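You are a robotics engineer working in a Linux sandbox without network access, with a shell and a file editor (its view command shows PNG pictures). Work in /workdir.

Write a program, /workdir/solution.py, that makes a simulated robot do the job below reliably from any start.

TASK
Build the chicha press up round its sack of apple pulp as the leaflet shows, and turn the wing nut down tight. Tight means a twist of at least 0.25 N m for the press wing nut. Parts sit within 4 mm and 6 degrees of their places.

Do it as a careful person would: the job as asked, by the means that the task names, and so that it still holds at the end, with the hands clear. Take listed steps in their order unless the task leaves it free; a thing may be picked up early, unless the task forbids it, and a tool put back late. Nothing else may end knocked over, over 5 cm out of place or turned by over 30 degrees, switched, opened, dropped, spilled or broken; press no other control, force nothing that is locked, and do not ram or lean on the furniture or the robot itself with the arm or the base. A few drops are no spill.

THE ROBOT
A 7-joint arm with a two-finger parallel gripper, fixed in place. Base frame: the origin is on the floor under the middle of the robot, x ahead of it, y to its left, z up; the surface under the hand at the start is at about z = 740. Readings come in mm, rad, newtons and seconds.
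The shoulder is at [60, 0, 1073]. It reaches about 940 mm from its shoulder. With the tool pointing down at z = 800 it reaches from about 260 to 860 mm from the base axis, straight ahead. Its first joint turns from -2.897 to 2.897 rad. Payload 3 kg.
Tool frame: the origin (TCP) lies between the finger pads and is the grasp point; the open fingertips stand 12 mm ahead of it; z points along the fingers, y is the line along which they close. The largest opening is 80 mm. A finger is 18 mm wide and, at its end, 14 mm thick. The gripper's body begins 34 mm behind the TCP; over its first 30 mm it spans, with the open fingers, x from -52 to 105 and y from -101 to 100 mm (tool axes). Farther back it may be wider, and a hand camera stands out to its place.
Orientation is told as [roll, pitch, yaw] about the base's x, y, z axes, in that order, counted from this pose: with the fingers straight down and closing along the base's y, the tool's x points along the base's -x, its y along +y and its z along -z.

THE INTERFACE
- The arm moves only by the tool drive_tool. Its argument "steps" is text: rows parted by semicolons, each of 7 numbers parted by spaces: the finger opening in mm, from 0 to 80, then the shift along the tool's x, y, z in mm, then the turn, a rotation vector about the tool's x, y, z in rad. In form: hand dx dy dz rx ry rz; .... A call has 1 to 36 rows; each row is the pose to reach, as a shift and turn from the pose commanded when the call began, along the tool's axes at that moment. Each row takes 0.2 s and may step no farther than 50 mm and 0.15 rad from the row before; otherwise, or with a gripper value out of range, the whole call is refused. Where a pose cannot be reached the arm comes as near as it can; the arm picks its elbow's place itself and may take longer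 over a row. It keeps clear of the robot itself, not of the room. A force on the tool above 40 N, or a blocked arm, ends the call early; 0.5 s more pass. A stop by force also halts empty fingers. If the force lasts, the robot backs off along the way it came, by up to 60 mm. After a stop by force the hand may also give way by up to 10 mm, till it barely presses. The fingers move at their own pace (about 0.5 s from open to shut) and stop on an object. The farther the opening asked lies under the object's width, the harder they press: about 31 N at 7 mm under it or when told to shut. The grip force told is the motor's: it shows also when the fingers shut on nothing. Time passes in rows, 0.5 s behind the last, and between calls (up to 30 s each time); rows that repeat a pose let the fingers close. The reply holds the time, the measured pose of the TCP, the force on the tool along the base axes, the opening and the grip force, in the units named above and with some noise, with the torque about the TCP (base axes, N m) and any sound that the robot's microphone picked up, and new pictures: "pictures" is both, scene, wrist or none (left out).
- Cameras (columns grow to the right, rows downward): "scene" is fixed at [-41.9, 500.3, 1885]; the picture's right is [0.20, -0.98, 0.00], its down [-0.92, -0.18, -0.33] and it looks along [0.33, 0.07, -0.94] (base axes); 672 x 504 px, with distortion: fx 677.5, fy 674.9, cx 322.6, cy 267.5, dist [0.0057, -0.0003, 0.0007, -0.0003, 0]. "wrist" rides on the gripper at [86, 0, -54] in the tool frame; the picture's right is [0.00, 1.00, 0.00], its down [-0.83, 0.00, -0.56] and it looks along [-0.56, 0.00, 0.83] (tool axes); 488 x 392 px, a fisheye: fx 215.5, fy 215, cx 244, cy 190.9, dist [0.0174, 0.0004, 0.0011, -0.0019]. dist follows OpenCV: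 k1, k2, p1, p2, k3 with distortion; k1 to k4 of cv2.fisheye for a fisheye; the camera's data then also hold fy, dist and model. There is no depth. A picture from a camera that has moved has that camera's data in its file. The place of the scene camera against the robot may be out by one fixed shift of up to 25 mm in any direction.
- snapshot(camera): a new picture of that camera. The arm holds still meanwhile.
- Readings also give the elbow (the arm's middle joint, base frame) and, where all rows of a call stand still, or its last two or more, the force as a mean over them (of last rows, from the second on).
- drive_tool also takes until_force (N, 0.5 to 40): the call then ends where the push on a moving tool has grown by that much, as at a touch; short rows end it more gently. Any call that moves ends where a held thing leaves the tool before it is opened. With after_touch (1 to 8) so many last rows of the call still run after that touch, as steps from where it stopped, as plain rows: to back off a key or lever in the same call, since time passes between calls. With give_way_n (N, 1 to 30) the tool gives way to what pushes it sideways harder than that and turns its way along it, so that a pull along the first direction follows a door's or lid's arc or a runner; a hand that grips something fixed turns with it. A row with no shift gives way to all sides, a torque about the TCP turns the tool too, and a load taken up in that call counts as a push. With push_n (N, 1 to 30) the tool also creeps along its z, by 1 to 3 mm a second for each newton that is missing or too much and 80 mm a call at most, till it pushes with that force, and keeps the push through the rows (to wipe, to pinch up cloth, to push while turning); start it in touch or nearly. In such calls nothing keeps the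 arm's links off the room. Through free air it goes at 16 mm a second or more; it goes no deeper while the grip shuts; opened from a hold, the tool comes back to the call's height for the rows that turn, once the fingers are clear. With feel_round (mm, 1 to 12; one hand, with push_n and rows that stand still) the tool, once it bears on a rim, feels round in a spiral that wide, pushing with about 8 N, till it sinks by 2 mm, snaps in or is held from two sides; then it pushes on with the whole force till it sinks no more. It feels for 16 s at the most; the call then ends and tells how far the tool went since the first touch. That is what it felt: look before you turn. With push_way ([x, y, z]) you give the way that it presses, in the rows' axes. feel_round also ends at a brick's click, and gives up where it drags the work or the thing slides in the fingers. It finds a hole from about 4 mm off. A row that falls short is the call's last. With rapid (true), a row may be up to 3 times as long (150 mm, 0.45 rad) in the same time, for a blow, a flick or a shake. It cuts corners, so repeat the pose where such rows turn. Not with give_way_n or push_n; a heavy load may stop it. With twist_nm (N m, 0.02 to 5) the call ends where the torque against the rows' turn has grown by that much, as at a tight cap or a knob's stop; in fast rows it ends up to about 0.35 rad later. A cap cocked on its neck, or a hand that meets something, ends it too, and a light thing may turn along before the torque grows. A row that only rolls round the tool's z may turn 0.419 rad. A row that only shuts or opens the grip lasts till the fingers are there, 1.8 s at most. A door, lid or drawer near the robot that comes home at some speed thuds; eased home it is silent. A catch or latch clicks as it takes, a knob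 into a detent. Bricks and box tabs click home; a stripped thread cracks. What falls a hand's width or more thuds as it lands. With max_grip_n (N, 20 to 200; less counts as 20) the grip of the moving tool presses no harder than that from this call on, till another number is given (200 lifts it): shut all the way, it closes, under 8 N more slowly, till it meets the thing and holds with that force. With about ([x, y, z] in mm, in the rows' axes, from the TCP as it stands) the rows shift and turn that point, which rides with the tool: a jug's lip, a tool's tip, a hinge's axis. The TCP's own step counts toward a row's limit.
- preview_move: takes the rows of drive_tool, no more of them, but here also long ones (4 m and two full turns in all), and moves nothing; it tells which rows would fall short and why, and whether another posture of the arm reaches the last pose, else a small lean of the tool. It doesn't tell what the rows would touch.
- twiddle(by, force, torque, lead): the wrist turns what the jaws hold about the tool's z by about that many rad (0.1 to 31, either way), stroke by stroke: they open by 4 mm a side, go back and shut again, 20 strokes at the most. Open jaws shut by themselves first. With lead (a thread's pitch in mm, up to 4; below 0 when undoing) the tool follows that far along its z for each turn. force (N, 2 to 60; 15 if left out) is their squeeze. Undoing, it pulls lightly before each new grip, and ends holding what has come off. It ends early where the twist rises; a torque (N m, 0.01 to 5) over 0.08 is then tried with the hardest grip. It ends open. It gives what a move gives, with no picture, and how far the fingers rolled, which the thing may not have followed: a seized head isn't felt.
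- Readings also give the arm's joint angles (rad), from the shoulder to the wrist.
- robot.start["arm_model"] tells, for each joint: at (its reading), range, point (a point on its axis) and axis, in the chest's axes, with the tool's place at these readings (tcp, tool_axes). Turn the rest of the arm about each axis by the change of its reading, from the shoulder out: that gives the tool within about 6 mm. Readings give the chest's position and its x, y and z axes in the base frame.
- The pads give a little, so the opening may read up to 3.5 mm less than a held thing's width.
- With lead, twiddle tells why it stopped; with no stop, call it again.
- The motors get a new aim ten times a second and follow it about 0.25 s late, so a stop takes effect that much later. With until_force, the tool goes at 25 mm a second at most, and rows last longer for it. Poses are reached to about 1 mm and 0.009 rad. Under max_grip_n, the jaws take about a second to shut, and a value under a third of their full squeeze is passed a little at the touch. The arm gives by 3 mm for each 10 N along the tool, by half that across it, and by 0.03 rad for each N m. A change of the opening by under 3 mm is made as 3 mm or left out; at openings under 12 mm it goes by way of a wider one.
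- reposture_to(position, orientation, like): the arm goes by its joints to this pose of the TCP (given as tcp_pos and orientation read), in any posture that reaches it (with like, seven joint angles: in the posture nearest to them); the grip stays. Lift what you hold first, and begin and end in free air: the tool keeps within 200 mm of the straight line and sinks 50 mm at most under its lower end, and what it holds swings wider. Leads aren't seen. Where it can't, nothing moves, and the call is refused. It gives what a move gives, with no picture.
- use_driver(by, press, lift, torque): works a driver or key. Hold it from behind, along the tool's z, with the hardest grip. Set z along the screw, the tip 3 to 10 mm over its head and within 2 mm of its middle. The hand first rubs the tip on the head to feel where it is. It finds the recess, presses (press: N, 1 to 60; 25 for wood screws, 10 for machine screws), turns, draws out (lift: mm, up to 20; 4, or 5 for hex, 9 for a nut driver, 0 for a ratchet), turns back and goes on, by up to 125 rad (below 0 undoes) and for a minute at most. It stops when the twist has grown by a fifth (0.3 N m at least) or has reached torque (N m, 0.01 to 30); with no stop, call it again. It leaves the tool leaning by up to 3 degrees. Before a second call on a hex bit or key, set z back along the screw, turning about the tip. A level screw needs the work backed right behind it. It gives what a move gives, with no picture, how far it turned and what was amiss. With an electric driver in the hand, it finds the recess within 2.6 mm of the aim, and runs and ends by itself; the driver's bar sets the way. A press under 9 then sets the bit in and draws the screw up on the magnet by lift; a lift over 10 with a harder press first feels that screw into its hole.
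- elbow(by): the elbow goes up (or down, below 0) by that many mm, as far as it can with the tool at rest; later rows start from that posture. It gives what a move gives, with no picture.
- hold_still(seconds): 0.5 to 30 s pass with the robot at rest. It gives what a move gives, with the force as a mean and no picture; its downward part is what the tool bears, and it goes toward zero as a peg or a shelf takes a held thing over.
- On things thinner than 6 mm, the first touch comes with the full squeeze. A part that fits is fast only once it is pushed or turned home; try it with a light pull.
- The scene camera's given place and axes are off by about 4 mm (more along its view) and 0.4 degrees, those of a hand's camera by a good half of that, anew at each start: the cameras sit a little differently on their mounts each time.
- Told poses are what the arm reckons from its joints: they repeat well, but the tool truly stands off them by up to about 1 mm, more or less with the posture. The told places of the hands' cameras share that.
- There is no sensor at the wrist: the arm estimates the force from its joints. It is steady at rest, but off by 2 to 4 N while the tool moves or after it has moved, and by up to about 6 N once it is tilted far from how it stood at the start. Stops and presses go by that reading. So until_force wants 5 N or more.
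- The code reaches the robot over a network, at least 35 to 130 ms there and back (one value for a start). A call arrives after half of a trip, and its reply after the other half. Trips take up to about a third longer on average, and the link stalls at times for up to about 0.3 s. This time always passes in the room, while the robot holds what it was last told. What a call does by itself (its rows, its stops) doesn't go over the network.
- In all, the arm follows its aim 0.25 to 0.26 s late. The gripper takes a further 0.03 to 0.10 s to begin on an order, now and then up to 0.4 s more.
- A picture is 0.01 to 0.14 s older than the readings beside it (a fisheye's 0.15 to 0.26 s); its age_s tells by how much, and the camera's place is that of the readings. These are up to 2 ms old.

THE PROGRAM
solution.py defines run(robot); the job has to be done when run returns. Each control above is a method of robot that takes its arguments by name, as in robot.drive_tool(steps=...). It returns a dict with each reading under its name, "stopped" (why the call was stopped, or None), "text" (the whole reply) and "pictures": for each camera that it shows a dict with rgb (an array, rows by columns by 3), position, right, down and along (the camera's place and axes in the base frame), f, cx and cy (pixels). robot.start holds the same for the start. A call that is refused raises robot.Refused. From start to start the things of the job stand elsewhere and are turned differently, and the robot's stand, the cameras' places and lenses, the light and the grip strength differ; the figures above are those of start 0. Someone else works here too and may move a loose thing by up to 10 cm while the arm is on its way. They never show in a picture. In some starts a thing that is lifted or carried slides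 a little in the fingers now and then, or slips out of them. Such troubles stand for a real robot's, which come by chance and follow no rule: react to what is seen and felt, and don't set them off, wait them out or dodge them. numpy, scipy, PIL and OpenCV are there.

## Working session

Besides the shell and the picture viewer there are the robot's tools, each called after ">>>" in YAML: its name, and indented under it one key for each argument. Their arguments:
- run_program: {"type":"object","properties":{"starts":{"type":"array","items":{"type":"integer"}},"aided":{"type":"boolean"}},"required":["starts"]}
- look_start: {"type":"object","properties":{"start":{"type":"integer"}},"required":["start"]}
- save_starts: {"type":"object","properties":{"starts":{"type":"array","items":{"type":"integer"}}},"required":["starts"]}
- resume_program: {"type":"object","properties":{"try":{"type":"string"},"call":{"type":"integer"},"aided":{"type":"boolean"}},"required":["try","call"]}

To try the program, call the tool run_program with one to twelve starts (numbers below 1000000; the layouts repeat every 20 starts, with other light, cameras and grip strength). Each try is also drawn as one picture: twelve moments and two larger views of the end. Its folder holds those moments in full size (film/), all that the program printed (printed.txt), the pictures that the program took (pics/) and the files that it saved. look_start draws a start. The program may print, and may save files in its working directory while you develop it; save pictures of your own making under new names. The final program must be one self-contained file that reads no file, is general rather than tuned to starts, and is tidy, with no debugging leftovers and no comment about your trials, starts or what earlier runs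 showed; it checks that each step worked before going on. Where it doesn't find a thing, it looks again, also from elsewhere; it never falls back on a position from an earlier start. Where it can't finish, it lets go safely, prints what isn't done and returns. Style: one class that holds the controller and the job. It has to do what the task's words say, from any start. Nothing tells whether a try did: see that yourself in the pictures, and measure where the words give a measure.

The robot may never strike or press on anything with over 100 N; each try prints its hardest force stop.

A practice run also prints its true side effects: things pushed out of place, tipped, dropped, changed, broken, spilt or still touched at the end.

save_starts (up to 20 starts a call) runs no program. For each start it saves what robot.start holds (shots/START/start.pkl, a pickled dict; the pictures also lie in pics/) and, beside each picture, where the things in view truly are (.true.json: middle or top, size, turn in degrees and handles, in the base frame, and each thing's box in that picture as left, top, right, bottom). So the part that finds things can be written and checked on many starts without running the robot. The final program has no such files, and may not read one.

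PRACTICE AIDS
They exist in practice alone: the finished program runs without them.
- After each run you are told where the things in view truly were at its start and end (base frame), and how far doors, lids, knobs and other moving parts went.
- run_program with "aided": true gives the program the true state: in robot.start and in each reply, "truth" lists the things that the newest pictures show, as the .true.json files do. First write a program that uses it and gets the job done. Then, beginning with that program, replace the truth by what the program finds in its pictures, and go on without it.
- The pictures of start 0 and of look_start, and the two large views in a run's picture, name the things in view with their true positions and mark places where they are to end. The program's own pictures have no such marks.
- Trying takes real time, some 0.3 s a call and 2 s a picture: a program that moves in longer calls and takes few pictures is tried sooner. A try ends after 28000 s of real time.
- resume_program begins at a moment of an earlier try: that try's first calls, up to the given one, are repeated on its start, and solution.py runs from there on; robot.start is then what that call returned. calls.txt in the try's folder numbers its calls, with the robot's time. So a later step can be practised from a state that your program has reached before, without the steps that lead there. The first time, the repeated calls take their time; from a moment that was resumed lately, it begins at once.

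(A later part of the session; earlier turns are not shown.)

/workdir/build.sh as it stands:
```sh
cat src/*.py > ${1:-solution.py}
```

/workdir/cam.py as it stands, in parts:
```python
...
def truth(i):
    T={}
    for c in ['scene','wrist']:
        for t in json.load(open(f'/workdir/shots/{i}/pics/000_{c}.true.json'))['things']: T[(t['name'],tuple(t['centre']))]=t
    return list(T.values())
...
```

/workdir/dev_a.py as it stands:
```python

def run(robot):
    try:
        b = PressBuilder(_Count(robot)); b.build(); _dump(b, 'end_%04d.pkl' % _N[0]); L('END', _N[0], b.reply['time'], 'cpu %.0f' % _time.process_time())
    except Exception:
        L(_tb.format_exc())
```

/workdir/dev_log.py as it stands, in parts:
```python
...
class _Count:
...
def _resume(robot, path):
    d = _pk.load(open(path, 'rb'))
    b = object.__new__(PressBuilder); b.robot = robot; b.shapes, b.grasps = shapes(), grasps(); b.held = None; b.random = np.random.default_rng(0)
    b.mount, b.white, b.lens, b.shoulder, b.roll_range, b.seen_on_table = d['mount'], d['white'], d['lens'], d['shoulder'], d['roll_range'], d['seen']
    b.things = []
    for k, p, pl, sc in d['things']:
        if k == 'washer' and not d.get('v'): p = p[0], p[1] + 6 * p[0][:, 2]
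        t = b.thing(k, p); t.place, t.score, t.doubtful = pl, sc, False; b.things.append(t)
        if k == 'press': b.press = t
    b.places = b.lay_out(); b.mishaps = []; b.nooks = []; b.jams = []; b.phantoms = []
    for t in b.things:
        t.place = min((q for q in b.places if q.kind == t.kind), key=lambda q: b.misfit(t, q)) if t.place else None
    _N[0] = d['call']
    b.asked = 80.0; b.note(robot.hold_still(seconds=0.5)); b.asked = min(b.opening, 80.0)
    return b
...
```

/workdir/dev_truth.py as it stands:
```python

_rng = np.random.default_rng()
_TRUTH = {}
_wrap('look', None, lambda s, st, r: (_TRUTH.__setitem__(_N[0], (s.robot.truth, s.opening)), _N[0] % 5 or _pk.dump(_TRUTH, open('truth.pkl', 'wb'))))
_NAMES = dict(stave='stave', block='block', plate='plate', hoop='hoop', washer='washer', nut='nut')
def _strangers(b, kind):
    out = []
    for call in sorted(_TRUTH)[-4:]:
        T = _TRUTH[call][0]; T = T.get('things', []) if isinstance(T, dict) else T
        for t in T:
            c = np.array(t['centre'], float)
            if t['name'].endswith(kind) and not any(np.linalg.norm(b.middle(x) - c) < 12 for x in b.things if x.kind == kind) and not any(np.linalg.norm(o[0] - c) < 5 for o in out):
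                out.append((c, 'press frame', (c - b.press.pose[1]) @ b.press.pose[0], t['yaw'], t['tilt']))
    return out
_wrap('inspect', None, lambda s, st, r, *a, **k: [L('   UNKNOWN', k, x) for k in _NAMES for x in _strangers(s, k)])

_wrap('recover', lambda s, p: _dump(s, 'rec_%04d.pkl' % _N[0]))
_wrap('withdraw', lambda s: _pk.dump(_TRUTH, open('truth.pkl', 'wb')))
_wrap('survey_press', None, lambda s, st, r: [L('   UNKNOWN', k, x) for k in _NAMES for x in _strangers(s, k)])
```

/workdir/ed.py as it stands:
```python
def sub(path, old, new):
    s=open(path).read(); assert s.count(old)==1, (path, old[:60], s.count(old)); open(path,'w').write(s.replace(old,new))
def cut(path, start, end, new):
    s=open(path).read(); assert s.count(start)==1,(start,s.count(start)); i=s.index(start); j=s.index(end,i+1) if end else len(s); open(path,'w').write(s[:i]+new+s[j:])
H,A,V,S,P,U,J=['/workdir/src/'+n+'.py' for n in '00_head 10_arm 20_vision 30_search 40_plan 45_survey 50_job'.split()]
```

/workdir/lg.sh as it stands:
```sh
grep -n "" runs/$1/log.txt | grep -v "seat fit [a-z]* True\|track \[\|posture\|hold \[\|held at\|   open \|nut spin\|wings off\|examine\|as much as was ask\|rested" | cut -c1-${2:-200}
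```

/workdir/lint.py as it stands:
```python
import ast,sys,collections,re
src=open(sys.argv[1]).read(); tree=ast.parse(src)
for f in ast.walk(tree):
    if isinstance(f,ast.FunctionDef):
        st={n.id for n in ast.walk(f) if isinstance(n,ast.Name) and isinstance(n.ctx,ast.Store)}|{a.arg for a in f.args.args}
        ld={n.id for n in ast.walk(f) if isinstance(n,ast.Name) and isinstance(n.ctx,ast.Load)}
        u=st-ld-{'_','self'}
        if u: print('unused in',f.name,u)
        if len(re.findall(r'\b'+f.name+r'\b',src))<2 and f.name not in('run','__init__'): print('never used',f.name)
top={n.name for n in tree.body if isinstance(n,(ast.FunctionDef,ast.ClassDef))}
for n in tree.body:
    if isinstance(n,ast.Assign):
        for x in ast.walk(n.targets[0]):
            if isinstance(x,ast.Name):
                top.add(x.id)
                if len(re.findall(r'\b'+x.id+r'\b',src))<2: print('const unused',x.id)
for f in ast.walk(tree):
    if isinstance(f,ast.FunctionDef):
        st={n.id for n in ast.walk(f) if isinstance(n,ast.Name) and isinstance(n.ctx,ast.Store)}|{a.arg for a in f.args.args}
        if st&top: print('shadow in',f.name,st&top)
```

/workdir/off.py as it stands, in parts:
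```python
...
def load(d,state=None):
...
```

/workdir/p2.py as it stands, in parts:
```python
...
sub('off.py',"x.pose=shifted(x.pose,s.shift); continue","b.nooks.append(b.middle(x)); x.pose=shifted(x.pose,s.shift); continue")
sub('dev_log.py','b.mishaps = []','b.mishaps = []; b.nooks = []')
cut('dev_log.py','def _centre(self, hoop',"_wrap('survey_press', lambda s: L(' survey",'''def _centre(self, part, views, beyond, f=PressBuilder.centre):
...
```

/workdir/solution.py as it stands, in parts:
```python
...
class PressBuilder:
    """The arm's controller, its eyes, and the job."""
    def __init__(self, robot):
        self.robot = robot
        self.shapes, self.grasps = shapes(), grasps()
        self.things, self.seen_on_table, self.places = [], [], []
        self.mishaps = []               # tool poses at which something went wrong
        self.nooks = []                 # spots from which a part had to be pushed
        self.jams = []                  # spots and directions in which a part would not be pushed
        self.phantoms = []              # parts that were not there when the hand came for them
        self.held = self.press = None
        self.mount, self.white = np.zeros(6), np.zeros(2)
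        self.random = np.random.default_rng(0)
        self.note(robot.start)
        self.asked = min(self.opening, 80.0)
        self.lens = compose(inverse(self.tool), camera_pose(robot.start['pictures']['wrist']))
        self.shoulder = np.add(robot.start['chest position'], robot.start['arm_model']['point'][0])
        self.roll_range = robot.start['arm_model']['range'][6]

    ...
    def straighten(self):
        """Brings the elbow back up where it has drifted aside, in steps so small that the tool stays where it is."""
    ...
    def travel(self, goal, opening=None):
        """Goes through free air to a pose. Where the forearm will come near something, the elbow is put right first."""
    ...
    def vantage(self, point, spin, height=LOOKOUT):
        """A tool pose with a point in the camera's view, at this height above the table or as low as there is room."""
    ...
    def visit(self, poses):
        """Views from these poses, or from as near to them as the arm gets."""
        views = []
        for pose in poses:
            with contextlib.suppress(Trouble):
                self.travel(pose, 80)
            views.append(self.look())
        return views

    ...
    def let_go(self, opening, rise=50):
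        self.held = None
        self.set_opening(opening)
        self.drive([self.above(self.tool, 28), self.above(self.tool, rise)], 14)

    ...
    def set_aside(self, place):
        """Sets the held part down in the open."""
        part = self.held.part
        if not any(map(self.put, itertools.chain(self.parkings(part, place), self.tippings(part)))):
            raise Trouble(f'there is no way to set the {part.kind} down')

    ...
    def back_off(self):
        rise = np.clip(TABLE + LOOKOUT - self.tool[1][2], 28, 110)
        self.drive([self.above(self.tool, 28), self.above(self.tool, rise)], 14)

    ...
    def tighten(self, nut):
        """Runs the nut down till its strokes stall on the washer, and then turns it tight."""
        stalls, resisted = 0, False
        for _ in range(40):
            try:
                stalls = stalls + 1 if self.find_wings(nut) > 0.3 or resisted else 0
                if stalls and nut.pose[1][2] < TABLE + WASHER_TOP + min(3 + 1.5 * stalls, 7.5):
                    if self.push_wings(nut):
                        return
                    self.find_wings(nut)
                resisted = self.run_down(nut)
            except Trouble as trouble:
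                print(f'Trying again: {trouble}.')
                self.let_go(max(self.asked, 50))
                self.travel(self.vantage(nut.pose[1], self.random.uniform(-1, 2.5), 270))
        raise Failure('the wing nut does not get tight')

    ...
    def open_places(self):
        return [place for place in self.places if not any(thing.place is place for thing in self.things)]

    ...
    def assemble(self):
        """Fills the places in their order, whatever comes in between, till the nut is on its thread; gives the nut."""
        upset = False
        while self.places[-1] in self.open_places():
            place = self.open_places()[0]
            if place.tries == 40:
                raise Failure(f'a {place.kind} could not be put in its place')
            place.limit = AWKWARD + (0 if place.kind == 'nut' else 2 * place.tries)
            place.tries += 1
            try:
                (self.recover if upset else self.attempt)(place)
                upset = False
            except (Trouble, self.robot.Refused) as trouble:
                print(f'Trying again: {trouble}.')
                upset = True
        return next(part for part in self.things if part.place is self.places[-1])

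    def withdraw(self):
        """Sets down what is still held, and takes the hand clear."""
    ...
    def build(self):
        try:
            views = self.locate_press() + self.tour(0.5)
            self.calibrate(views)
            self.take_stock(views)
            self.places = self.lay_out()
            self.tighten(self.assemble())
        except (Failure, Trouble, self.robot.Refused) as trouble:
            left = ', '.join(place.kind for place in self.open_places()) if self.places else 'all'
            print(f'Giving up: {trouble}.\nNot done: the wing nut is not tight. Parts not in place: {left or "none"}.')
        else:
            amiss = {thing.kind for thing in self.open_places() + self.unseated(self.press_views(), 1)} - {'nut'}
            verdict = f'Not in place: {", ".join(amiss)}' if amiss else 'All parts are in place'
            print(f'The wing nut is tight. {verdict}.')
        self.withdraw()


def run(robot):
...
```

```bash
cd /workdir && python - <<'EOF'
from ed import *
sub(A, """        self.robot = robot
        self.shapes,""", """        self.robot = robot
        self.setbacks = Trouble, robot.Refused, ValueError, LookupError     # the last two: nothing to fit or plan with
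        self.shapes,""") if 'self.robot = robot\n        self.shapes,' in open(A).read() else print('not in A')
sub(J, """            except Trouble as trouble:
                print(f'Trying again: {trouble}.')
                self.let_go(max(self.asked, 50))
                self.travel(self.vantage(nut.pose[1], self.random.uniform(-1, 2.5), 270))
""", """            except self.setbacks as trouble:
                print(f'Trying again: {trouble}.')
                self.let_go(max(self.asked, 50))
                self.visit([self.vantage(nut.pose[1], self.random.uniform(-1, 2.5), 270)])
                self.straighten()
""")
sub(J, "            except (Trouble, self.robot.Refused) as trouble:\n", "            except self.setbacks as trouble:\n")
sub(J, "        except (Failure, Trouble, self.robot.Refused) as trouble:\n", "        except (Failure, *self.setbacks) as trouble:\n")
sub(J, """            with contextlib.suppress(Trouble):
                self.back_off()
                self.set_aside(self.open_places()[0])
""", """            with contextlib.suppress(*self.setbacks):
                self.back_off()
                self.set_aside(self.open_places()[0])
""")
sub(J, """            print(f'The wing nut is tight. {verdict}.')
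        self.withdraw()
""", """            print(f'The wing nut is tight. {verdict}.')
        with contextlib.suppress(*self.setbacks):
            self.withdraw()
""")
sub('dev_log.py', "b = object.__new__(PressBuilder); b.robot = robot;", "b = object.__new__(PressBuilder); b.robot = robot; b.setbacks = Trouble, robot.Refused;")
s=open('dev_a.py').read()
open('dev_a.py','w').write(s.replace("b = PressBuilder(_Count(robot)); b.build()", "b = PressBuilder(_Count(robot)); b.setbacks = b.setbacks[:2]; b.build()"))
EOF
bash build.sh && python lint.py solution.py; awk 'length>120' solution.py; grep -n "setbacks" solution.py; rm -rf src_bak10; cp -r src src_bak10; cat dev_log.py dev_truth.py dev_a.py >> solution.py
```

```text
351:        self.setbacks = Trouble, robot.Refused, ValueError, LookupError     # the last two: nothing to fit or plan with
2000:            except self.setbacks as trouble:
2106:            except self.setbacks as trouble:
2114:            with contextlib.suppress(*self.setbacks):
2130:        except (Failure, *self.setbacks) as trouble:
2137:        with contextlib.suppress(*self.setbacks):
```

>>> run_program:
  starts: [120,160,163,165,167,169,175,178,161,162,164,166]
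  aided: true

```text
start 120: the program ran to its end; ended at 1361 s after 673 calls; force stops 1, the hardest at 40 N; side effects: none; picture: runs/037_start120/film.png
truly, at the start (base frame, mm): oak stave middle [205.0, 477.0, 797.0], turned -48.0 degrees; oak stave middle [403.0, 653.0, 797.0], turned -103.0 degrees; oak stave middle [273.0, 800.0, 797.0], turned -46.0 degrees; oak stave middle [312.0, 705.0, 797.0], turned -133.0 degrees; oak stave middle [433.0, 579.0, 797.0], turned -78.0 degrees; oak stave middle [226.0, 759.0, 797.0], turned 136.0 degrees; oak stave middle [167.0, 357.0, 797.0], turned 107.0 degrees; oak stave middle [369.0, 690.0, 797.0], turned -172.0 degrees; oak stave middle [173.0, 428.0, 757.0], turned 44.0 degrees; oak stave middle [158.0, 839.0, 797.0], turned -129.0 degrees; iron hoop middle [692.0, 358.0, 749.0], turned 15.0 degrees; half plate middle [300.0, 341.0, 755.0], turned -81.0 degrees; press block middle [545.0, 474.0, 762.0], turned -73.0 degrees; half plate middle [392.0, 190.0, 755.0], turned 124.0 degrees; press block middle [420.0, 410.0, 762.0], turned 161.0 degrees; thrust washer middle [188.0, 418.0, 746.0], turned 127.0 degrees
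truly, at the end (base frame, mm): oak stave middle [269.0, 524.0, 847.0], turned 63.0 degrees; oak stave middle [336.0, 558.0, 847.0], turned -9.0 degrees; oak stave middle [316.0, 432.0, 847.0], turned -9.0 degrees; oak stave middle [263.0, 486.0, 847.0], turned 99.0 degrees; oak stave middle [297.0, 552.0, 847.0], turned 27.0 degrees; oak stave middle [281.0, 450.0, 847.0], turned 135.0 degrees; oak stave middle [388.0, 504.0, 847.0], turned -81.0 degrees; oak stave middle [370.0, 540.0, 847.0], turned -46.0 degrees; oak stave middle [382.0, 466.0, 847.0], turned 63.0 degrees; oak stave middle [354.0, 438.0, 847.0], turned 27.0 degrees; iron hoop middle [325.0, 494.0, 898.0], turned 12.0 degrees; half plate middle [345.0, 515.0, 880.0], turned -45.0 degrees; press block middle [342.0, 481.0, 911.0], turned 135.0 degrees; half plate middle [306.0, 475.0, 880.0], turned 135.0 degrees; press block middle [310.0, 509.0, 911.0], turned 135.0 degrees; thrust washer middle [325.0, 495.0, 940.0], turned -124.0 degrees
Trying again: the arm did not get to its goal (stopped in row 4: the held thing left the tool; the commanded pose is now the measured one).
Trying again: the stave did not get through (stopped in row 5: the held thing left the tool; the commanded pose is now the measured one).
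Trying again: the hoop is not where it was.
Trying again: the plate did not get through (stopped in row 5: the held thing left the tool; the commanded pose is now the measured one).
The wing nut is tight. All parts are in place.

start 160: the program ran to its end; ended at 1173 s after 595 calls; force stops 0; side effects: none; picture: runs/037_start160/film.png
truly, at the start (base frame, mm): oak stave middle [205.0, 477.0, 797.0], turned -48.0 degrees; oak stave middle [403.0, 653.0, 797.0], turned -103.0 degrees; oak stave middle [273.0, 800.0, 797.0], turned -46.0 degrees; oak stave middle [312.0, 705.0, 797.0], turned -133.0 degrees; oak stave middle [433.0, 579.0, 797.0], turned -78.0 degrees; oak stave middle [226.0, 759.0, 797.0], turned 136.0 degrees; oak stave middle [167.0, 357.0, 797.0], turned 107.0 degrees; oak stave middle [369.0, 690.0, 797.0], turned -172.0 degrees; oak stave middle [173.0, 428.0, 757.0], turned 44.0 degrees; oak stave middle [158.0, 839.0, 797.0], turned -129.0 degrees; iron hoop middle [692.0, 358.0, 749.0], turned 15.0 degrees; half plate middle [300.0, 341.0, 755.0], turned -81.0 degrees; press block middle [545.0, 474.0, 762.0], turned -73.0 degrees; half plate middle [392.0, 190.0, 755.0], turned 124.0 degrees; press block middle [420.0, 410.0, 762.0], turned 161.0 degrees; thrust washer middle [188.0, 418.0, 746.0], turned 127.0 degrees
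truly, at the end (base frame, mm): oak stave middle [335.0, 558.0, 847.0], turned -9.0 degrees; oak stave middle [315.0, 432.0, 847.0], turned -9.0 degrees; oak stave middle [388.0, 505.0, 847.0], turned -81.0 degrees; oak stave middle [280.0, 450.0, 847.0], turned 135.0 degrees; oak stave middle [262.0, 485.0, 847.0], turned 99.0 degrees; oak stave middle [370.0, 540.0, 847.0], turned -45.0 degrees; oak stave middle [354.0, 438.0, 847.0], turned 27.0 degrees; iron hoop middle [325.0, 495.0, 898.0], turned -48.0 degrees; half plate middle [345.0, 516.0, 880.0], turned -45.0 degrees; press block middle [340.0, 480.0, 911.0], turned -45.0 degrees; half plate middle [305.0, 476.0, 880.0], turned 135.0 degrees; press block middle [310.0, 512.0, 911.0], turned 135.0 degrees; thrust washer middle [325.0, 495.0, 940.0], turned -122.0 degrees; press wing nut middle [325.0, 495.0, 960.0], turned -83.0 degrees; stave rack middle [163.0, 615.0, 753.0], turned -45.0 degrees; stave rack middle [99.0, 679.0, 753.0], turned -45.0 degrees
The wing nut is tight. All parts are in place.

start 163: the program ran to its end; ended at 1566 s after 767 calls; force stops 1, the hardest at 40 N; side effects: none; picture: runs/037_start163/film.png
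truly, at the start (base frame, mm): oak stave middle [271.0, 569.0, 797.0], turned 157.0 degrees; oak stave middle [424.0, 367.0, 797.0], turned -166.0 degrees; oak stave middle [642.0, 562.0, 797.0], turned -4.0 degrees; oak stave middle [256.0, 492.0, 797.0], turned 133.0 degrees; oak stave middle [637.0, 398.0, 797.0], turned 19.0 degrees; oak stave middle [254.0, 357.0, 797.0], turned 106.0 degrees; oak stave middle [240.0, 294.0, 797.0], turned -81.0 degrees; oak stave middle [265.0, 534.0, 797.0], turned 3.0 degrees; oak stave middle [334.0, 369.0, 797.0], turned -162.0 degrees; oak stave middle [406.0, 567.0, 797.0], turned 173.0 degrees; iron hoop middle [475.0, -158.0, 749.0], turned -79.0 degrees; half plate middle [464.0, 70.0, 755.0], turned -26.0 degrees; press block middle [693.0, -26.0, 762.0], turned 163.0 degrees; half plate middle [294.0, -238.0, 755.0], turned 84.0 degrees; press block middle [604.0, 97.0, 762.0], turned 138.0 degrees; thrust washer middle [321.0, 289.0, 746.0], turned 4.0 degrees
truly, at the end (base frame, mm): oak stave middle [461.0, 159.0, 847.0], turned -18.0 degrees; oak stave middle [416.0, 220.0, 848.0], turned -91.0 degrees; oak stave middle [531.0, 183.0, 847.0], turned -126.0 degrees; oak stave middle [544.0, 220.0, 847.0], turned 90.0 degrees; oak stave middle [532.0, 257.0, 847.0], turned 126.0 degrees; oak stave middle [428.0, 182.0, 848.0], turned -54.0 degrees; oak stave middle [500.0, 159.0, 847.0], turned 18.0 degrees; oak stave middle [429.0, 258.0, 847.0], turned 54.0 degrees; iron hoop middle [480.0, 219.0, 899.0], turned 64.0 degrees; half plate middle [453.0, 220.0, 880.0], turned 90.0 degrees; press block middle [479.0, 199.0, 911.0], turned -90.0 degrees; half plate middle [510.0, 220.0, 880.0], turned -90.0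 degrees; press block middle [481.0, 242.0, 911.0], turned 90.0 degrees; thrust washer middle [480.0, 220.0, 940.0], turned 67.0 degrees; press wing nut middle [480.0, 220.0, 960.0], turned -121.0 degrees; stave rack middle [450.0, 420.0, 753.0], turned -90.0 degrees
Trying again: the arm did not get to its goal (stopped in row 8: the held thing left the tool; the commanded pose is now the measured one).
Trying again: the arm did not get to its goal (stopped in row 4: the held thing left the tool; the commanded pose is now the measured one).
Trying again: the arm did not get to its goal (stopped in row 8: the held thing left the tool; the commanded pose is now the measured one).
Trying again: the washer did not get through (stopped in row 10: the held thing left the tool; the commanded pose is now the measured one).
The wing nut is tight. All parts are in place.

start 165: the program ran to its end; ended at 1163 s after 591 calls; force stops 0; side effects: none; picture: runs/037_start165/film.png
truly, at the start (base frame, mm): oak stave middle [3.0, 535.0, 797.0], turned -21.0 degrees; oak stave middle [102.0, 406.0, 797.0], turned 118.0 degrees; oak stave middle [239.0, 462.0, 797.0], turned -124.0 degrees; oak stave middle [386.0, 593.0, 797.0], turned 138.0 degrees; oak stave middle [49.0, 486.0, 797.0], turned 47.0 degrees; oak stave middle [415.0, 551.0, 797.0], turned 123.0 degrees; oak stave middle [191.0, 420.0, 797.0], turned 125.0 degrees; oak stave middle [137.0, 713.0, 756.0], turned 139.0 degrees; oak stave middle [70.0, 592.0, 797.0], turned -73.0 degrees; oak stave middle [288.0, 728.0, 797.0], turned 46.0 degrees; iron hoop middle [769.0, 357.0, 749.0], turned 24.0 degrees; half plate middle [554.0, 300.0, 755.0], turned 136.0 degrees; press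 block middle [645.0, 499.0, 762.0], turned 151.0 degrees; half plate middle [675.0, 5.0, 755.0], turned 134.0 degrees; press block middle [567.0, 429.0, 762.0], turned -135.0 degrees; thrust washer middle [367.0, 230.0, 746.0], turned -69.0 degrees
truly, at the end (base frame, mm): oak stave middle [425.0, 368.0, 847.0], turned 27.0 degrees; oak stave middle [460.0, 434.0, 848.0], turned -81.0 degrees; oak stave middle [406.0, 487.0, 847.0], turned 171.0 degrees; oak stave middle [351.0, 379.0, 847.0], turned -45.0 degrees; oak stave middle [442.0, 470.0, 848.0], turned -46.0 degrees; oak stave middle [453.0, 395.0, 847.0], turned 63.0 degrees; oak stave middle [386.0, 362.0, 847.0], turned -9.0 degrees; iron hoop middle [396.0, 424.0, 899.0], turned -48.0 degrees; half plate middle [376.0, 404.0, 880.0], turned 135.0 degrees; press block middle [412.0, 411.0, 911.0], turned -45.0 degrees; half plate middle [416.0, 444.0, 880.0], turned -45.0 degrees; press block middle [380.0, 439.0, 911.0], turned -45.0 degrees; thrust washer middle [396.0, 424.0, 940.0], turned 109.0 degrees; press wing nut middle [396.0, 424.0, 960.0], turned -98.0 degrees; stave rack middle [233.0, 544.0, 753.0], turned -45.0 degrees; stave rack middle [170.0, 608.0, 753.0], turned -45.0 degrees
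The wing nut is tight. All parts are in place.

start 167: the program ran to its end; ended at 1116 s after 559 calls; force stops 0; side effects: none; picture: runs/037_start167/film.png
truly, at the start (base frame, mm): oak stave middle [268.0, 343.0, 797.0], turned -154.0 degrees; oak stave middle [315.0, 295.0, 797.0], turned -19.0 degrees; oak stave middle [345.0, 390.0, 797.0], turned -41.0 degrees; oak stave middle [636.0, 601.0, 797.0], turned -111.0 degrees; oak stave middle [587.0, 227.0, 797.0], turned 90.0 degrees; oak stave middle [253.0, 559.0, 797.0], turned 177.0 degrees; oak stave middle [273.0, 603.0, 797.0], turned 62.0 degrees; oak stave middle [412.0, 611.0, 797.0], turned 178.0 degrees; oak stave middle [645.0, 467.0, 797.0], turned 20.0 degrees; oak stave middle [569.0, 391.0, 797.0], turned -128.0 degrees; iron hoop middle [614.0, -134.0, 749.0], turned 2.0 degrees; half plate middle [316.0, 172.0, 755.0], turned 134.0 degrees; press block middle [557.0, 29.0, 762.0], turned 40.0 degrees; half plate middle [444.0, -149.0, 755.0], turned 117.0 degrees; press block middle [645.0, 77.0, 762.0], turned 24.0 degrees; thrust washer middle [699.0, 252.0, 746.0], turned -42.0 degrees
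truly, at the end (base frame, mm): oak stave middle [531.0, 307.0, 847.0], turned 126.0 degrees; oak stave middle [544.0, 270.0, 847.0], turned -89.0 degrees; oak stave middle [428.0, 232.0, 848.0], turned -54.0 degrees; oak stave middle [460.0, 209.0, 847.0], turned 162.0 degrees; oak stave middle [500.0, 330.0, 847.0], turned -18.0 degrees; iron hoop middle [480.0, 269.0, 899.0], turned 156.0 degrees; half plate middle [451.0, 270.0, 880.0], turned 90.0 degrees; press block middle [479.0, 292.0, 911.0], turned 90.0 degrees; half plate middle [508.0, 270.0, 880.0], turned -90.0 degrees; press block middle [480.0, 249.0, 911.0], turned 90.0 degrees; thrust washer middle [480.0, 270.0, 940.0], turned 79.0 degrees; press wing nut middle [480.0, 270.0, 960.0], turned -115.0 degrees; stave rack middle [406.0, 429.0, 753.0], turned -95.0 degrees; stave rack middle [450.0, 560.0, 753.0], turned -90.0 degrees
The wing nut is tight. All parts are in place.

start 169: the program ran to its end; ended at 1503 s after 703 calls; force stops 0; side effects: none; picture: runs/037_start169/film.png
truly, at the start (base frame, mm): oak stave middle [353.0, -404.0, 784.0], turned -90.0 degrees; oak stave middle [443.0, -456.0, 797.0], turned 51.0 degrees; oak stave middle [374.0, -309.0, 797.0], turned 146.0 degrees; oak stave middle [555.0, -339.0, 797.0], turned 159.0 degrees; oak stave middle [640.0, -682.0, 797.0], turned 116.0 degrees; oak stave middle [436.0, -660.0, 797.0], turned 96.0 degrees; oak stave middle [439.0, -352.0, 797.0], turned 3.0 degrees; oak stave middle [691.0, -569.0, 797.0], turned 86.0 degrees; oak stave middle [464.0, -531.0, 797.0], turned 92.0 degrees; oak stave middle [409.0, -378.0, 745.0], turned -155.0 degrees; iron hoop middle [-136.0, -607.0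, 749.0], turned 78.0 degrees; half plate middle [200.0, -381.0, 755.0], turned -175.0 degrees; press block middle [300.0, -688.0, 762.0], turned -99.0 degrees; half plate middle [94.0, -587.0, 755.0], turned 88.0 degrees; press block middle [185.0, -697.0, 762.0], turned -62.0 degrees; thrust washer middle [21.0, -371.0, 746.0], turned 44.0 degrees
truly, at the end (base frame, mm): oak stave middle [259.0, -510.0, 847.0], turned -108.0 degrees; oak stave middle [282.0, -582.0, 847.0], turned -36.0 degrees; oak stave middle [357.0, -479.0, 847.0], turned 144.0 degrees; oak stave middle [319.0, -466.0, 847.0], turned 180.0 degrees; oak stave middle [357.0, -581.0, 847.0], turned -144.0 degrees; oak stave middle [320.0, -594.0, 847.0], turned 179.0 degrees; oak stave middle [282.0, -479.0, 847.0], turned -144.0 degrees; oak stave middle [259.0, -550.0, 847.0], turned 108.0 degrees; iron hoop middle [320.0, -529.0, 898.0], turned 26.0 degrees; half plate middle [319.0, -503.0, 880.0], turned 0.0 degrees; press block middle [298.0, -531.0, 911.0], turned 0.0 degrees; half plate middle [319.0, -559.0, 880.0], turned -180.0 degrees; press block middle [341.0, -529.0, 911.0], turned 0.0 degrees; thrust washer middle [319.0, -530.0, 940.0], turned -152.0 degrees; press wing nut middle [320.0, -530.0, 960.0], turned 58.0 degrees; stave rack middle [520.0, -500.0, 753.0], turned 180.0 degrees
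Trying again: the stave did not get through (stopped in row 8: the held thing left the tool; the commanded pose is now the measured one).
The wing nut is tight. All parts are in place.

start 175: the program ran to its end; ended at 1743 s after 884 calls; force stops 2, the hardest at 40 N; side effects: none; picture: runs/037_start175/film.png
truly, at the start (base frame, mm): oak stave middle [286.0, 677.0, 797.0], turned 104.0 degrees; oak stave middle [506.0, 559.0, 797.0], turned 174.0 degrees; oak stave middle [647.0, 257.0, 797.0], turned 62.0 degrees; oak stave middle [612.0, 680.0, 797.0], turned 96.0 degrees; oak stave middle [619.0, 526.0, 797.0], turned 24.0 degrees; oak stave middle [375.0, 401.0, 797.0], turned 110.0 degrees; oak stave middle [281.0, 329.0, 797.0], turned -59.0 degrees; oak stave middle [352.0, 705.0, 797.0], turned -180.0 degrees; oak stave middle [282.0, 608.0, 797.0], turned -173.0 degrees; oak stave middle [599.0, 633.0, 797.0], turned 58.0 degrees; iron hoop middle [605.0, -84.0, 749.0], turned 43.0 degrees; half plate middle [364.0, 162.0, 755.0], turned 118.0 degrees; press block middle [592.0, 246.0, 762.0], turned 177.0 degrees; half plate middle [292.0, -32.0, 755.0], turned -79.0 degrees; press block middle [520.0, 144.0, 762.0], turned -112.0 degrees; thrust washer middle [727.0, 222.0, 746.0], turned -127.0 degrees
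truly, at the end (base frame, mm): oak stave middle [460.0, 260.0, 847.0], turned 161.0 degrees; oak stave middle [543.0, 320.0, 847.0], turned -90.0 degrees; oak stave middle [500.0, 380.0, 847.0], turned 162.0 degrees; oak stave middle [428.0, 283.0, 847.0], turned 126.0 degrees; oak stave middle [460.0, 381.0, 847.0], turned -162.0 degrees; oak stave middle [531.0, 358.0, 847.0], turned 126.0 degrees; oak stave middle [500.0, 260.0, 847.0], turned -162.0 degrees; oak stave middle [417.0, 320.0, 847.0], turned 90.0 degrees; oak stave middle [429.0, 357.0, 847.0], turned -127.0 degrees; iron hoop middle [478.0, 321.0, 898.0], turned 90.0 degrees; half plate middle [452.0, 321.0, 880.0], turned 90.0 degrees; press block middle [480.0, 342.0, 911.0], turned 90.0 degrees; half plate middle [508.0, 321.0, 880.0], turned -90.0 degrees; press block middle [478.0, 300.0, 911.0], turned -90.0 degrees; thrust washer middle [479.0, 319.0, 940.0], turned 17.0 degrees; press wing nut middle [480.0, 320.0, 960.0], turned 69.0 degrees
Trying again: a stave does not sit in its place.
Trying again: the stave sticks 21 mm above its place.
Trying again: a stave does not sit in its place.
Trying again: the stave sticks 20 mm above its place.
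The wing nut is tight. All parts are in place.

start 178: the program ran to its end; ended at 1228 s after 585 calls; force stops 0; side effects: none; picture: runs/037_start178/film.png
truly, at the start (base frame, mm): oak stave middle [322.0, 330.0, 797.0], turned 161.0 degrees; oak stave middle [638.0, 668.0, 797.0], turned -98.0 degrees; oak stave middle [581.0, 666.0, 797.0], turned 34.0 degrees; oak stave middle [340.0, 583.0, 797.0], turned 51.0 degrees; oak stave middle [347.0, 528.0, 797.0], turned 144.0 degrees; oak stave middle [399.0, 267.0, 797.0], turned -74.0 degrees; oak stave middle [313.0, 441.0, 797.0], turned 84.0 degrees; oak stave middle [341.0, 683.0, 797.0], turned -116.0 degrees; oak stave middle [415.0, 430.0, 797.0], turned -145.0 degrees; oak stave middle [669.0, 480.0, 797.0], turned -120.0 degrees; iron hoop middle [579.0, 6.0, 749.0], turned -95.0 degrees; half plate middle [378.0, 134.0, 755.0], turned -45.0 degrees; press block middle [713.0, 54.0, 762.0], turned -25.0 degrees; half plate middle [347.0, -66.0, 755.0], turned -51.0 degrees; press block middle [742.0, 296.0, 762.0], turned -110.0 degrees; thrust washer middle [586.0, 146.0, 746.0], turned -115.0 degrees
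truly, at the end (base frame, mm): oak stave middle [582.0, 357.0, 847.0], turned -54.0 degrees; oak stave middle [510.0, 259.0, 847.0], turned -18.0 degrees; oak stave middle [479.0, 282.0, 847.0], turned 126.0 degrees; oak stave middle [467.0, 320.0, 847.0], turned -90.0 degrees; oak stave middle [479.0, 358.0, 847.0], turned 54.0 degrees; oak stave middle [511.0, 380.0, 847.0], turned 18.0 degrees; oak stave middle [594.0, 320.0, 848.0], turned 91.0 degrees; iron hoop middle [530.0, 319.0, 899.0], turned 1.0 degrees; half plate middle [503.0, 320.0, 880.0], turned 90.0 degrees; press block middle [531.0, 299.0, 911.0], turned 90.0 degrees; half plate middle [558.0, 320.0, 880.0], turned -90.0 degrees; press block middle [530.0, 341.0, 911.0], turned -90.0 degrees; thrust washer middle [530.0, 320.0, 940.0], turned -108.0 degrees; press wing nut middle [530.0, 320.0, 960.0], turned -111.0 degrees; stave rack middle [496.0, 512.0, 753.0], turned -92.0 degrees; stave rack middle [500.0, 610.0, 753.0], turned -90.0 degrees
Trying again: the stave did not get through (stopped in row 5: the held thing left the tool; the commanded pose is now the measured one).
The wing nut is tight. All parts are in place.

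start 161: the program ran to its end; ended at 1132 s after 583 calls; force stops 0; side effects: none; picture: runs/037_start161/film.png
truly, at the start (base frame, mm): oak stave middle [371.0, 574.0, 797.0], turned 6.0 degrees; oak stave middle [395.0, 154.0, 797.0], turned 130.0 degrees; oak stave middle [428.0, 592.0, 797.0], turned 7.0 degrees; oak stave middle [509.0, 371.0, 797.0], turned 28.0 degrees; oak stave middle [434.0, 285.0, 797.0], turned 88.0 degrees; oak stave middle [619.0, 561.0, 797.0], turned -51.0 degrees; oak stave middle [398.0, 328.0, 797.0], turned 69.0 degrees; oak stave middle [341.0, 475.0, 797.0], turned -91.0 degrees; oak stave middle [678.0, 346.0, 797.0], turned 172.0 degrees; oak stave middle [731.0, 570.0, 797.0], turned -57.0 degrees; iron hoop middle [674.0, -149.0, 749.0], turned 128.0 degrees; half plate middle [471.0, 44.0, 755.0], turned 43.0 degrees; press block middle [788.0, 203.0, 762.0], turned 113.0 degrees; half plate middle [435.0, -152.0, 755.0], turned -82.0 degrees; press block middle [356.0, -134.0, 762.0], turned -161.0 degrees; thrust washer middle [622.0, 30.0, 746.0], turned 13.0 degrees
truly, at the end (base frame, mm): oak stave middle [644.0, 220.0, 847.0], turned -90.0 degrees; oak stave middle [560.0, 159.0, 847.0], turned -18.0 degrees; oak stave middle [631.0, 257.0, 847.0], turned -54.0 degrees; oak stave middle [529.0, 257.0, 847.0], turned -126.0 degrees; oak stave middle [631.0, 182.0, 847.0], turned -126.0 degrees; oak stave middle [516.0, 220.0, 847.0], turned -90.0 degrees; oak stave middle [529.0, 183.0, 847.0], turned -54.0 degrees; iron hoop middle [579.0, 220.0, 898.0], turned 98.0 degrees; half plate middle [552.0, 220.0, 880.0], turned 90.0 degrees; press block middle [581.0, 241.0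, 911.0], turned 90.0 degrees; half plate middle [608.0, 220.0, 880.0], turned -90.0 degrees; press block middle [580.0, 200.0, 911.0], turned -90.0 degrees; thrust washer middle [581.0, 220.0, 940.0], turned 135.0 degrees; press wing nut middle [580.0, 220.0, 960.0], turned -122.0 degrees; stave rack middle [550.0, 420.0, 753.0], turned -90.0 degrees; stave rack middle [550.0, 510.0, 753.0], turned -90.0 degrees
Trying again: the stave did not get through (stopped in row 5: the held thing left the tool; the commanded pose is now the measured one).
The wing nut is tight. All parts are in place.

start 162: the program ran to its end; ended at 1208 s after 622 calls; force stops 0; side effects: none; picture: runs/037_start162/film.png
truly, at the start (base frame, mm): oak stave middle [407.0, 426.0, 797.0], turned -151.0 degrees; oak stave middle [404.0, 532.0, 797.0], turned 60.0 degrees; oak stave middle [564.0, 597.0, 797.0], turned 146.0 degrees; oak stave middle [645.0, 352.0, 797.0], turned 169.0 degrees; oak stave middle [699.0, 339.0, 797.0], turned 126.0 degrees; oak stave middle [586.0, 354.0, 797.0], turned 155.0 degrees; oak stave middle [412.0, 343.0, 797.0], turned -57.0 degrees; oak stave middle [770.0, 496.0, 797.0], turned 149.0 degrees; oak stave middle [498.0, 354.0, 797.0], turned -26.0 degrees; oak stave middle [698.0, 570.0, 797.0], turned 93.0 degrees; iron hoop middle [863.0, -137.0, 749.0], turned 116.0 degrees; half plate middle [553.0, -108.0, 755.0], turned 99.0 degrees; press block middle [474.0, 116.0, 762.0], turned 129.0 degrees; half plate middle [506.0, -246.0, 755.0], turned 150.0 degrees; press block middle [801.0, 231.0, 762.0], turned 137.0 degrees; thrust washer middle [759.0, 50.0, 746.0], turned 83.0 degrees
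truly, at the end (base frame, mm): oak stave middle [579.0, 257.0, 847.0], turned 54.0 degrees; oak stave middle [611.0, 160.0, 847.0], turned 162.0 degrees; oak stave middle [610.0, 280.0, 847.0], turned -162.0 degrees; oak stave middle [649.0, 281.0, 847.0], turned -18.0 degrees; oak stave middle [681.0, 257.0, 847.0], turned 126.0 degrees; oak stave middle [566.0, 220.0, 847.0], turned 90.0 degrees; oak stave middle [578.0, 183.0, 847.0], turned 126.0 degrees; iron hoop middle [630.0, 221.0, 898.0], turned -139.0 degrees; half plate middle [603.0, 221.0, 880.0], turned 90.0 degrees; press block middle [630.0, 241.0, 911.0], turned -90.0 degrees; half plate middle [659.0, 221.0, 880.0], turned -90.0 degrees; press block middle [631.0, 200.0, 911.0], turned -90.0 degrees; thrust washer middle [630.0, 220.0, 940.0], turned -12.0 degrees; press wing nut middle [630.0, 220.0, 960.0], turned -128.0 degrees; stave rack middle [600.0, 420.0, 753.0], turned -90.0 degrees; stave rack middle [600.0, 510.0, 753.0], turned -90.0 degrees
Trying again: the washer is not where it was.
The wing nut is tight. All parts are in place.

start 164: the program ran to its end; ended at 1325 s after 684 calls; force stops 0; side effects: none; picture: runs/037_start164/film.png
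truly, at the start (base frame, mm): oak stave middle [659.0, 368.0, 797.0], turned 74.0 degrees; oak stave middle [357.0, 434.0, 797.0], turned 107.0 degrees; oak stave middle [341.0, 309.0, 797.0], turned 44.0 degrees; oak stave middle [687.0, 234.0, 797.0], turned -135.0 degrees; oak stave middle [425.0, 429.0, 797.0], turned -6.0 degrees; oak stave middle [681.0, 540.0, 797.0], turned -24.0 degrees; oak stave middle [528.0, 686.0, 797.0], turned -17.0 degrees; oak stave middle [320.0, 539.0, 797.0], turned -16.0 degrees; oak stave middle [391.0, 360.0, 797.0], turned 82.0 degrees; oak stave middle [296.0, 592.0, 797.0], turned 55.0 degrees; iron hoop middle [704.0, -101.0, 749.0], turned -122.0 degrees; half plate middle [385.0, 150.0, 755.0], turned -116.0 degrees; press block middle [715.0, 122.0, 762.0], turned 53.0 degrees; half plate middle [449.0, -164.0, 755.0], turned -92.0 degrees; press block middle [550.0, 123.0, 762.0], turned -93.0 degrees; thrust washer middle [386.0, 279.0, 746.0], turned 20.0 degrees
truly, at the end (base frame, mm): oak stave middle [593.0, 320.0, 847.0], turned -90.0 degrees; oak stave middle [582.0, 357.0, 847.0], turned -54.0 degrees; oak stave middle [467.0, 320.0, 847.0], turned -90.0 degrees; oak stave middle [479.0, 283.0, 847.0], turned -54.0 degrees; oak stave middle [550.0, 381.0, 848.0], turned -18.0 degrees; oak stave middle [510.0, 259.0, 847.0], turned -18.0 degrees; iron hoop middle [531.0, 321.0, 899.0], turned -12.0 degrees; half plate middle [503.0, 320.0, 880.0], turned 90.0 degrees; press block middle [530.0, 299.0, 911.0], turned 90.0 degrees; half plate middle [559.0, 320.0, 880.0], turned -90.0 degrees; press block middle [530.0, 340.0, 911.0], turned -90.0 degrees; thrust washer middle [531.0, 320.0, 940.0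], turned 97.0 degrees; press wing nut middle [530.0, 320.0, 960.0], turned 69.0 degrees; stave rack middle [500.0, 520.0, 753.0], turned -90.0 degrees; stave rack middle [564.0, 650.0, 753.0], turned -75.0 degrees
Trying again: the hoop did not get through (stopped in row 10: the held thing left the tool; the commanded pose is now the measured one).
Trying again: the hoop did not get through (stopped in row 5: the held thing left the tool; the commanded pose is now the measured one).
The wing nut is tight. All parts are in place.

start 166: the program ran to its end; ended at 1115 s after 550 calls; force stops 0; side effects: none; picture: runs/037_start166/film.png
truly, at the start (base frame, mm): oak stave middle [466.0, 398.0, 797.0], turned -61.0 degrees; oak stave middle [674.0, 379.0, 797.0], turned -68.0 degrees; oak stave middle [466.0, 610.0, 797.0], turned -171.0 degrees; oak stave middle [659.0, 158.0, 797.0], turned 170.0 degrees; oak stave middle [647.0, 130.0, 797.0], turned -5.0 degrees; oak stave middle [370.0, 302.0, 797.0], turned 59.0 degrees; oak stave middle [384.0, 517.0, 797.0], turned -179.0 degrees; oak stave middle [724.0, 302.0, 797.0], turned -152.0 degrees; oak stave middle [396.0, 622.0, 797.0], turned -69.0 degrees; oak stave middle [718.0, 340.0, 797.0], turned -32.0 degrees; iron hoop middle [647.0, -194.0, 749.0], turned -167.0 degrees; half plate middle [464.0, 45.0, 755.0], turned -89.0 degrees; press block middle [800.0, 300.0, 762.0], turned -114.0 degrees; half plate middle [403.0, -115.0, 755.0], turned 79.0 degrees; press block middle [628.0, -33.0, 762.0], turned -11.0 degrees; thrust washer middle [642.0, 69.0, 746.0], turned -39.0 degrees
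truly, at the end (base frame, mm): oak stave middle [529.0, 307.0, 847.0], turned -126.0 degrees; oak stave middle [600.0, 330.0, 847.0], turned 162.0 degrees; oak stave middle [560.0, 209.0, 847.0], turned 162.0 degrees; oak stave middle [560.0, 330.0, 847.0], turned 18.0 degrees; oak stave middle [517.0, 270.0, 847.0], turned 90.0 degrees; oak stave middle [528.0, 233.0, 847.0], turned 126.0 degrees; oak stave middle [631.0, 307.0, 847.0], turned -54.0 degrees; oak stave middle [600.0, 209.0, 847.0], turned 18.0 degrees; oak stave middle [645.0, 270.0, 848.0], turned 91.0 degrees; iron hoop middle [581.0, 269.0, 899.0], turned -66.0 degrees; half plate middle [552.0, 270.0, 880.0], turned 90.0 degrees; press block middle [579.0, 291.0, 911.0], turned 90.0 degrees; half plate middle [608.0, 270.0, 880.0], turned -90.0 degrees; press block middle [582.0, 249.0, 911.0], turned 90.0 degrees; thrust washer middle [579.0, 269.0, 940.0], turned 79.0 degrees; press wing nut middle [580.0, 270.0, 960.0], turned -119.0 degrees
The wing nut is tight. All parts are in place.
```

```bash
cd /workdir && export OMP_NUM_THREADS=1
F='  nut \|   put True\|seated, calls\|centre .* 1 off\|survey press\|straight\|torque grew\|way in'
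bash lg.sh 037_start175 200 | grep -v "$F" | sed -n 1,80p; python - <<'EOF'
import json,glob,pickle
for f in glob.glob('/workdir/shots/4/pics/*scene*.true.json'):
    T=json.load(open(f)); T=T.get('things',T) if isinstance(T,dict) else T
    print([ (t['name'],t['centre'],t['yaw']) for t in T if 'rack' in t['name']])
T=pickle.load(open('/workdir/runs/037_start120/truth.pkl','rb')); k=max(T); x=T[k][0]; x=x.get('things',[]) if isinstance(x,dict) else x
print([(t['name'],t['centre']) for t in x if 'nut' in t['name']])
T=pickle.load(open('/workdir/runs/037_start164/truth.pkl','rb')); last=None
for k in sorted(T):
    x=T[k][0]; x=x.get('things',[]) if isinstance(x,dict) else x
    r=[(t['centre'],t['yaw']) for t in x if 'rack' in t['name'] and t['centre'][1]>570]
    if r and r!=last: print(k,r); last=r
EOF
```

```text
1:press [479.2 320.7 740. ] -180.0 mount [-0.7  1.8 -2.4] call 33
2: inspect [284.8 677.3 797.5] before: missing  | low [('stave', 0.6, array([285., 677., 798.])), ('stave', 0.58, array([597., 633., 798.])), ('plate', 0.55, array([291., -31., 755.]))]
5:   -> missing  | low [('stave', 0.58, array([597., 633., 798.])), ('plate', 0.55, array([291., -31., 755.]))] call 41
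6: inspect [597.4 633.3 797.5] before: missing  | low [('stave', 0.58, array([597., 633., 798.])), ('plate', 0.55, array([291., -31., 755.]))]
8:   -> missing  | low [('plate', 0.55, array([291., -31., 755.]))] call 49
9: inspect [291.3 -30.7 755.5] before: missing  | low [('plate', 0.55, array([291., -31., 755.]))]
12:   -> missing  | low [] call 57
13:scanned, missing  | low [] call 57 cpu 48
14:PICK stave [374.5 401.5 797.5]  cost 1.7 w32 open 45 tilt 22/22 drop 0 call 57 t 143.8 cpu 51
26:PICK stave [646.1 257.8 797.5]  cost 5.6 w32 open 45 tilt 15/15 drop 13 call 75 t 180.8 cpu 56
38:PICK stave [280.5 329.5 797.5]  cost 5.1 w32 open 45 tilt 8/8 drop 13 call 95 t 220.1 cpu 62
50:PICK stave [505.  559.6 797.5]  cost 5.1 w32 open 45 tilt 8/8 drop 13 call 114 t 260.1 cpu 67
62:PICK stave [617.8 526.7 797.5]  cost 5.1 w32 open 45 tilt 8/8 drop 13 call 136 t 299.3 cpu 72
75:PICK stave [597.9 632.6 797.5]  cost 9.5 w11 open 24 tilt 45/45 drop 0 call 157 t 334.5 cpu 74
95:   seat fit stave False [ 0.5  0.  -1.2] [-1.6  0.9  1.8] edges 0.15 
105:   seat fit stave False [2.3 1.6 1.4] [-1.2 -2.2  0.5] edges 0.20  true [('stave', array([ 4.5, -3.1,  0.5]), 18.0, 6), ('stave', array([-22.5,  -0.1,   4.5]), -131.0, 40)]
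107:   seat fit stave False [-1.5 -0.1 -1. ] [-0.9  1.6 -2.1] edges 0.21  true []
110:   -> press: open 13 missing  | low [('stave', 0.62, array([464., 379., 849.])), ('stave', 0.7, array([437., 380., 853.]))] call 202
111:  !! check_seats a stave does not sit in its place | call 202
112:  !! check_seats a stave does not sit in its place | call 202
113:RECOVER held False 79.7 at [481.  318.2 995.5] call 202
124:   -> press: open 13 missing  | low [('stave', 0.66, array([437., 380., 854.])), ('stave', 0.67, array([464., 378., 849.]))] call 214
125: inspect [481.  318.2 770. ] before: missing  | low [('stave', 0.66, array([437., 380., 854.])), ('stave', 0.67, array([464., 378., 849.]))]
126:   -> missing  | low [('stave', 0.66, array([437., 380., 854.])), ('stave', 0.59, array([464., 378., 848.]))] call 222
127: inspect [436.8 380.2 854. ] before: missing  | low [('stave', 0.66, array([437., 380., 854.])), ('stave', 0.59, array([464., 378., 848.]))]
128:   -> missing  | low [('stave', 0.7, array([437., 380., 854.])), ('stave', 0.68, array([464., 378., 849.]))] call 230
129:PICK stave [436.6 380.1 854. ]  cost 9.7 w32 open 45 tilt 39/0 drop 13 call 230 t 491.3 cpu 117
132:   way out [-21.2  21.2   0. ]
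155:  !! put the stave sticks 21 mm above its place | call 288
156:RECOVER held True 31.2 at [461.8 382.  930.8] call 288
157:  set aside call 289
169:   seat fit stave False [ 0.8 -1.8  0.5] [0.8 0.5 1.9] edges 0.33  true [('stave', array([ 1.5, -3.1,  0.5]), 18.0, 3)]
171:   -> press: open 12 missing  | low [] call 308
172: inspect [461.8 382.  770. ] before: missing  | low []
173:   -> missing  | low [] call 318
174:PICK stave [639.2  80.7 797.5]  cost 5.1 w32 open 45 tilt 8/8 drop 13 call 318 t 636.7 cpu 133
185:   seat fit stave False [-2.  -0.6  1. ] [-1.1 -0.6  5.2] edges 0.39 
193:   seat fit stave False [ 0.6 -2.   0.6] [0.9 0.6 0.2] edges 0.33  true [('stave', array([ 1.5, -3.1,  0.5]), 18.0, 3)]
195:   -> press: open 12 missing  | low [('stave', 0.65, array([461., 378., 848.]))] call 349
196:  !! check_seats a stave does not sit in its place | call 349
197:  !! check_seats a stave does not sit in its place | call 349
198:RECOVER held False 79.7 at [477.  318.1 995. ] call 349
207:   -> press: open 12 missing  | low [('stave', 0.61, array([462., 378., 848.]))] call 361
208: inspect [477.  318.1 770. ] before: missing  | low [('stave', 0.61, array([462., 378., 848.]))]
209:   -> missing  | low [('stave', 0.71, array([461., 378., 848.]))] call 369
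210:PICK stave [461.2 378.  847.7]  cost 11.7 w11 open 24 tilt 30/30 drop 9 call 369 t 744.6 cpu 155
233:     call 426 drive_tool stopped in row 3: the force on the tool passed its limit at 40 N (the  [] F [-0.3, 1.8, 3.1]
235:  !! put the stave sticks 20 mm above its place | call 428
236:RECOVER held True 10.6 at [456.1 378.  922.5] call 428
237:  set aside call 429
250:   -> press: open 12 missing  | low [] call 449
251: inspect [456.1 378.  770. ] before: missing  | low []
252:   -> missing  | low [] call 458
253:PICK stave [639.2  80.7 797.5]  cost 7.2 w32 open 45 tilt 30/30 drop 11 call 458 t 886.5 cpu 165
265:PICK stave [280.7 608.5 797.5]  cost 5.1 w32 open 45 tilt 8/8 drop 13 call 479 t 931.1 cpu 170
278:PICK stave [611.  679.5 797.5]  cost 11.7 w11 open 24 tilt 45/45 drop 7 call 497 t 963.2 cpu 171
293:PICK stave [285.8 677.  797.5]  cost 5.1 w32 open 45 tilt 8/8 drop 13 call 514 t 999.5 cpu 177
306:PICK stave [350.8 705.7 797.5]  cost 5.1 w32 open 45 tilt 8/8 drop 13 call 534 t 1040.1 cpu 181
321:PICK hoop [604.1 -82.5 749.5]  cost 5.8 w18 open 31 tilt 40/40 drop 1 call 554 t 1076.9 cpu 186
334:   -> press: open 6 missing  | low [] call 583
336:PICK plate [363.5 163.1 755.5]  cost 4.4 w18 open 31 tilt 4/4 drop 0 call 583 t 1134.3 cpu 190
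353:   -> press: open 5 missing  | low [] call 611
355:PICK plate [290.4 -31.8 755.5]  cost 11.3 w18 open 31 tilt 20/20 drop 0 call 611 t 1182.0 cpu 193
359:     call 616 drive_tool stopped in row 7: the force on the tool passed its limit at 40 N (the  [] F [0.9, -0.6, 0.9]
376:   -> press: open 4 missing  | low [] call 638
378:PICK block [590.7 246.5 762.5]  cost 0.5 w22 open 35 tilt 15/15 drop 0 call 638 t 1232.8 cpu 197
395:   SHIFT block 669
397:   shifted 675
401:   centre block 2 off [0.4 0.6 0. ] 0.0 deg call 685  true [('block', array([ 0.5, -0.3, -0.5]), 90.0, 0)]
402:   centre plate 2 off [0.9 0.5 0. ] -0.5 deg call 685  true [('plate', array([-0.1, -0.2, -1.5]), 90.0, 0)]
403:   centre hoop 2 off [-1.4  0.6  0. ] -0.7 deg call 685  true [(' hoop', array([ 0.2, -0.3, -0.5]), 90.0, 0), ('block', array([ 2.2, 20.7, 12.5]), 90.0, 0)]
404:   centre plate 2 off [0.  0.4 0. ] 0.1 deg call 685  true [('plate', array([ 0.8, -0.2, -0.5]), -90.0, 0)]
405:   -> press: open 3 missing  | low [] call 685
407:PICK block [519.5 145.2 762.5]  cost 0.5 w22 open 35 tilt 0/0 drop 0 call 685 t 1319.4 cpu 203
429:   -> press: open 2 missing  | low [] call 716
431:PICK washer [726.8 223.1 746. ]  cost 0.4 w56 open 69 tilt 0/0 drop 0 call 716 t 1366.1 cpu 207
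447:PICK nut [396.7 -25.4 754. ]  cost 0.0 w36 open 49 tilt 0/0 drop 0 call 737 t 1411.3 cpu 209
513:TIGHT 873 1723.6
516:   seat fit nut False [ 0.5 -0.5  0.4] [0.  0.1 1. ] edges 0.36  true [('asher', array([ -0.2,  -1.7, -21.6]), 17.0, 0)]
519:END 884 1743.1 cpu 220
[]
[]
```

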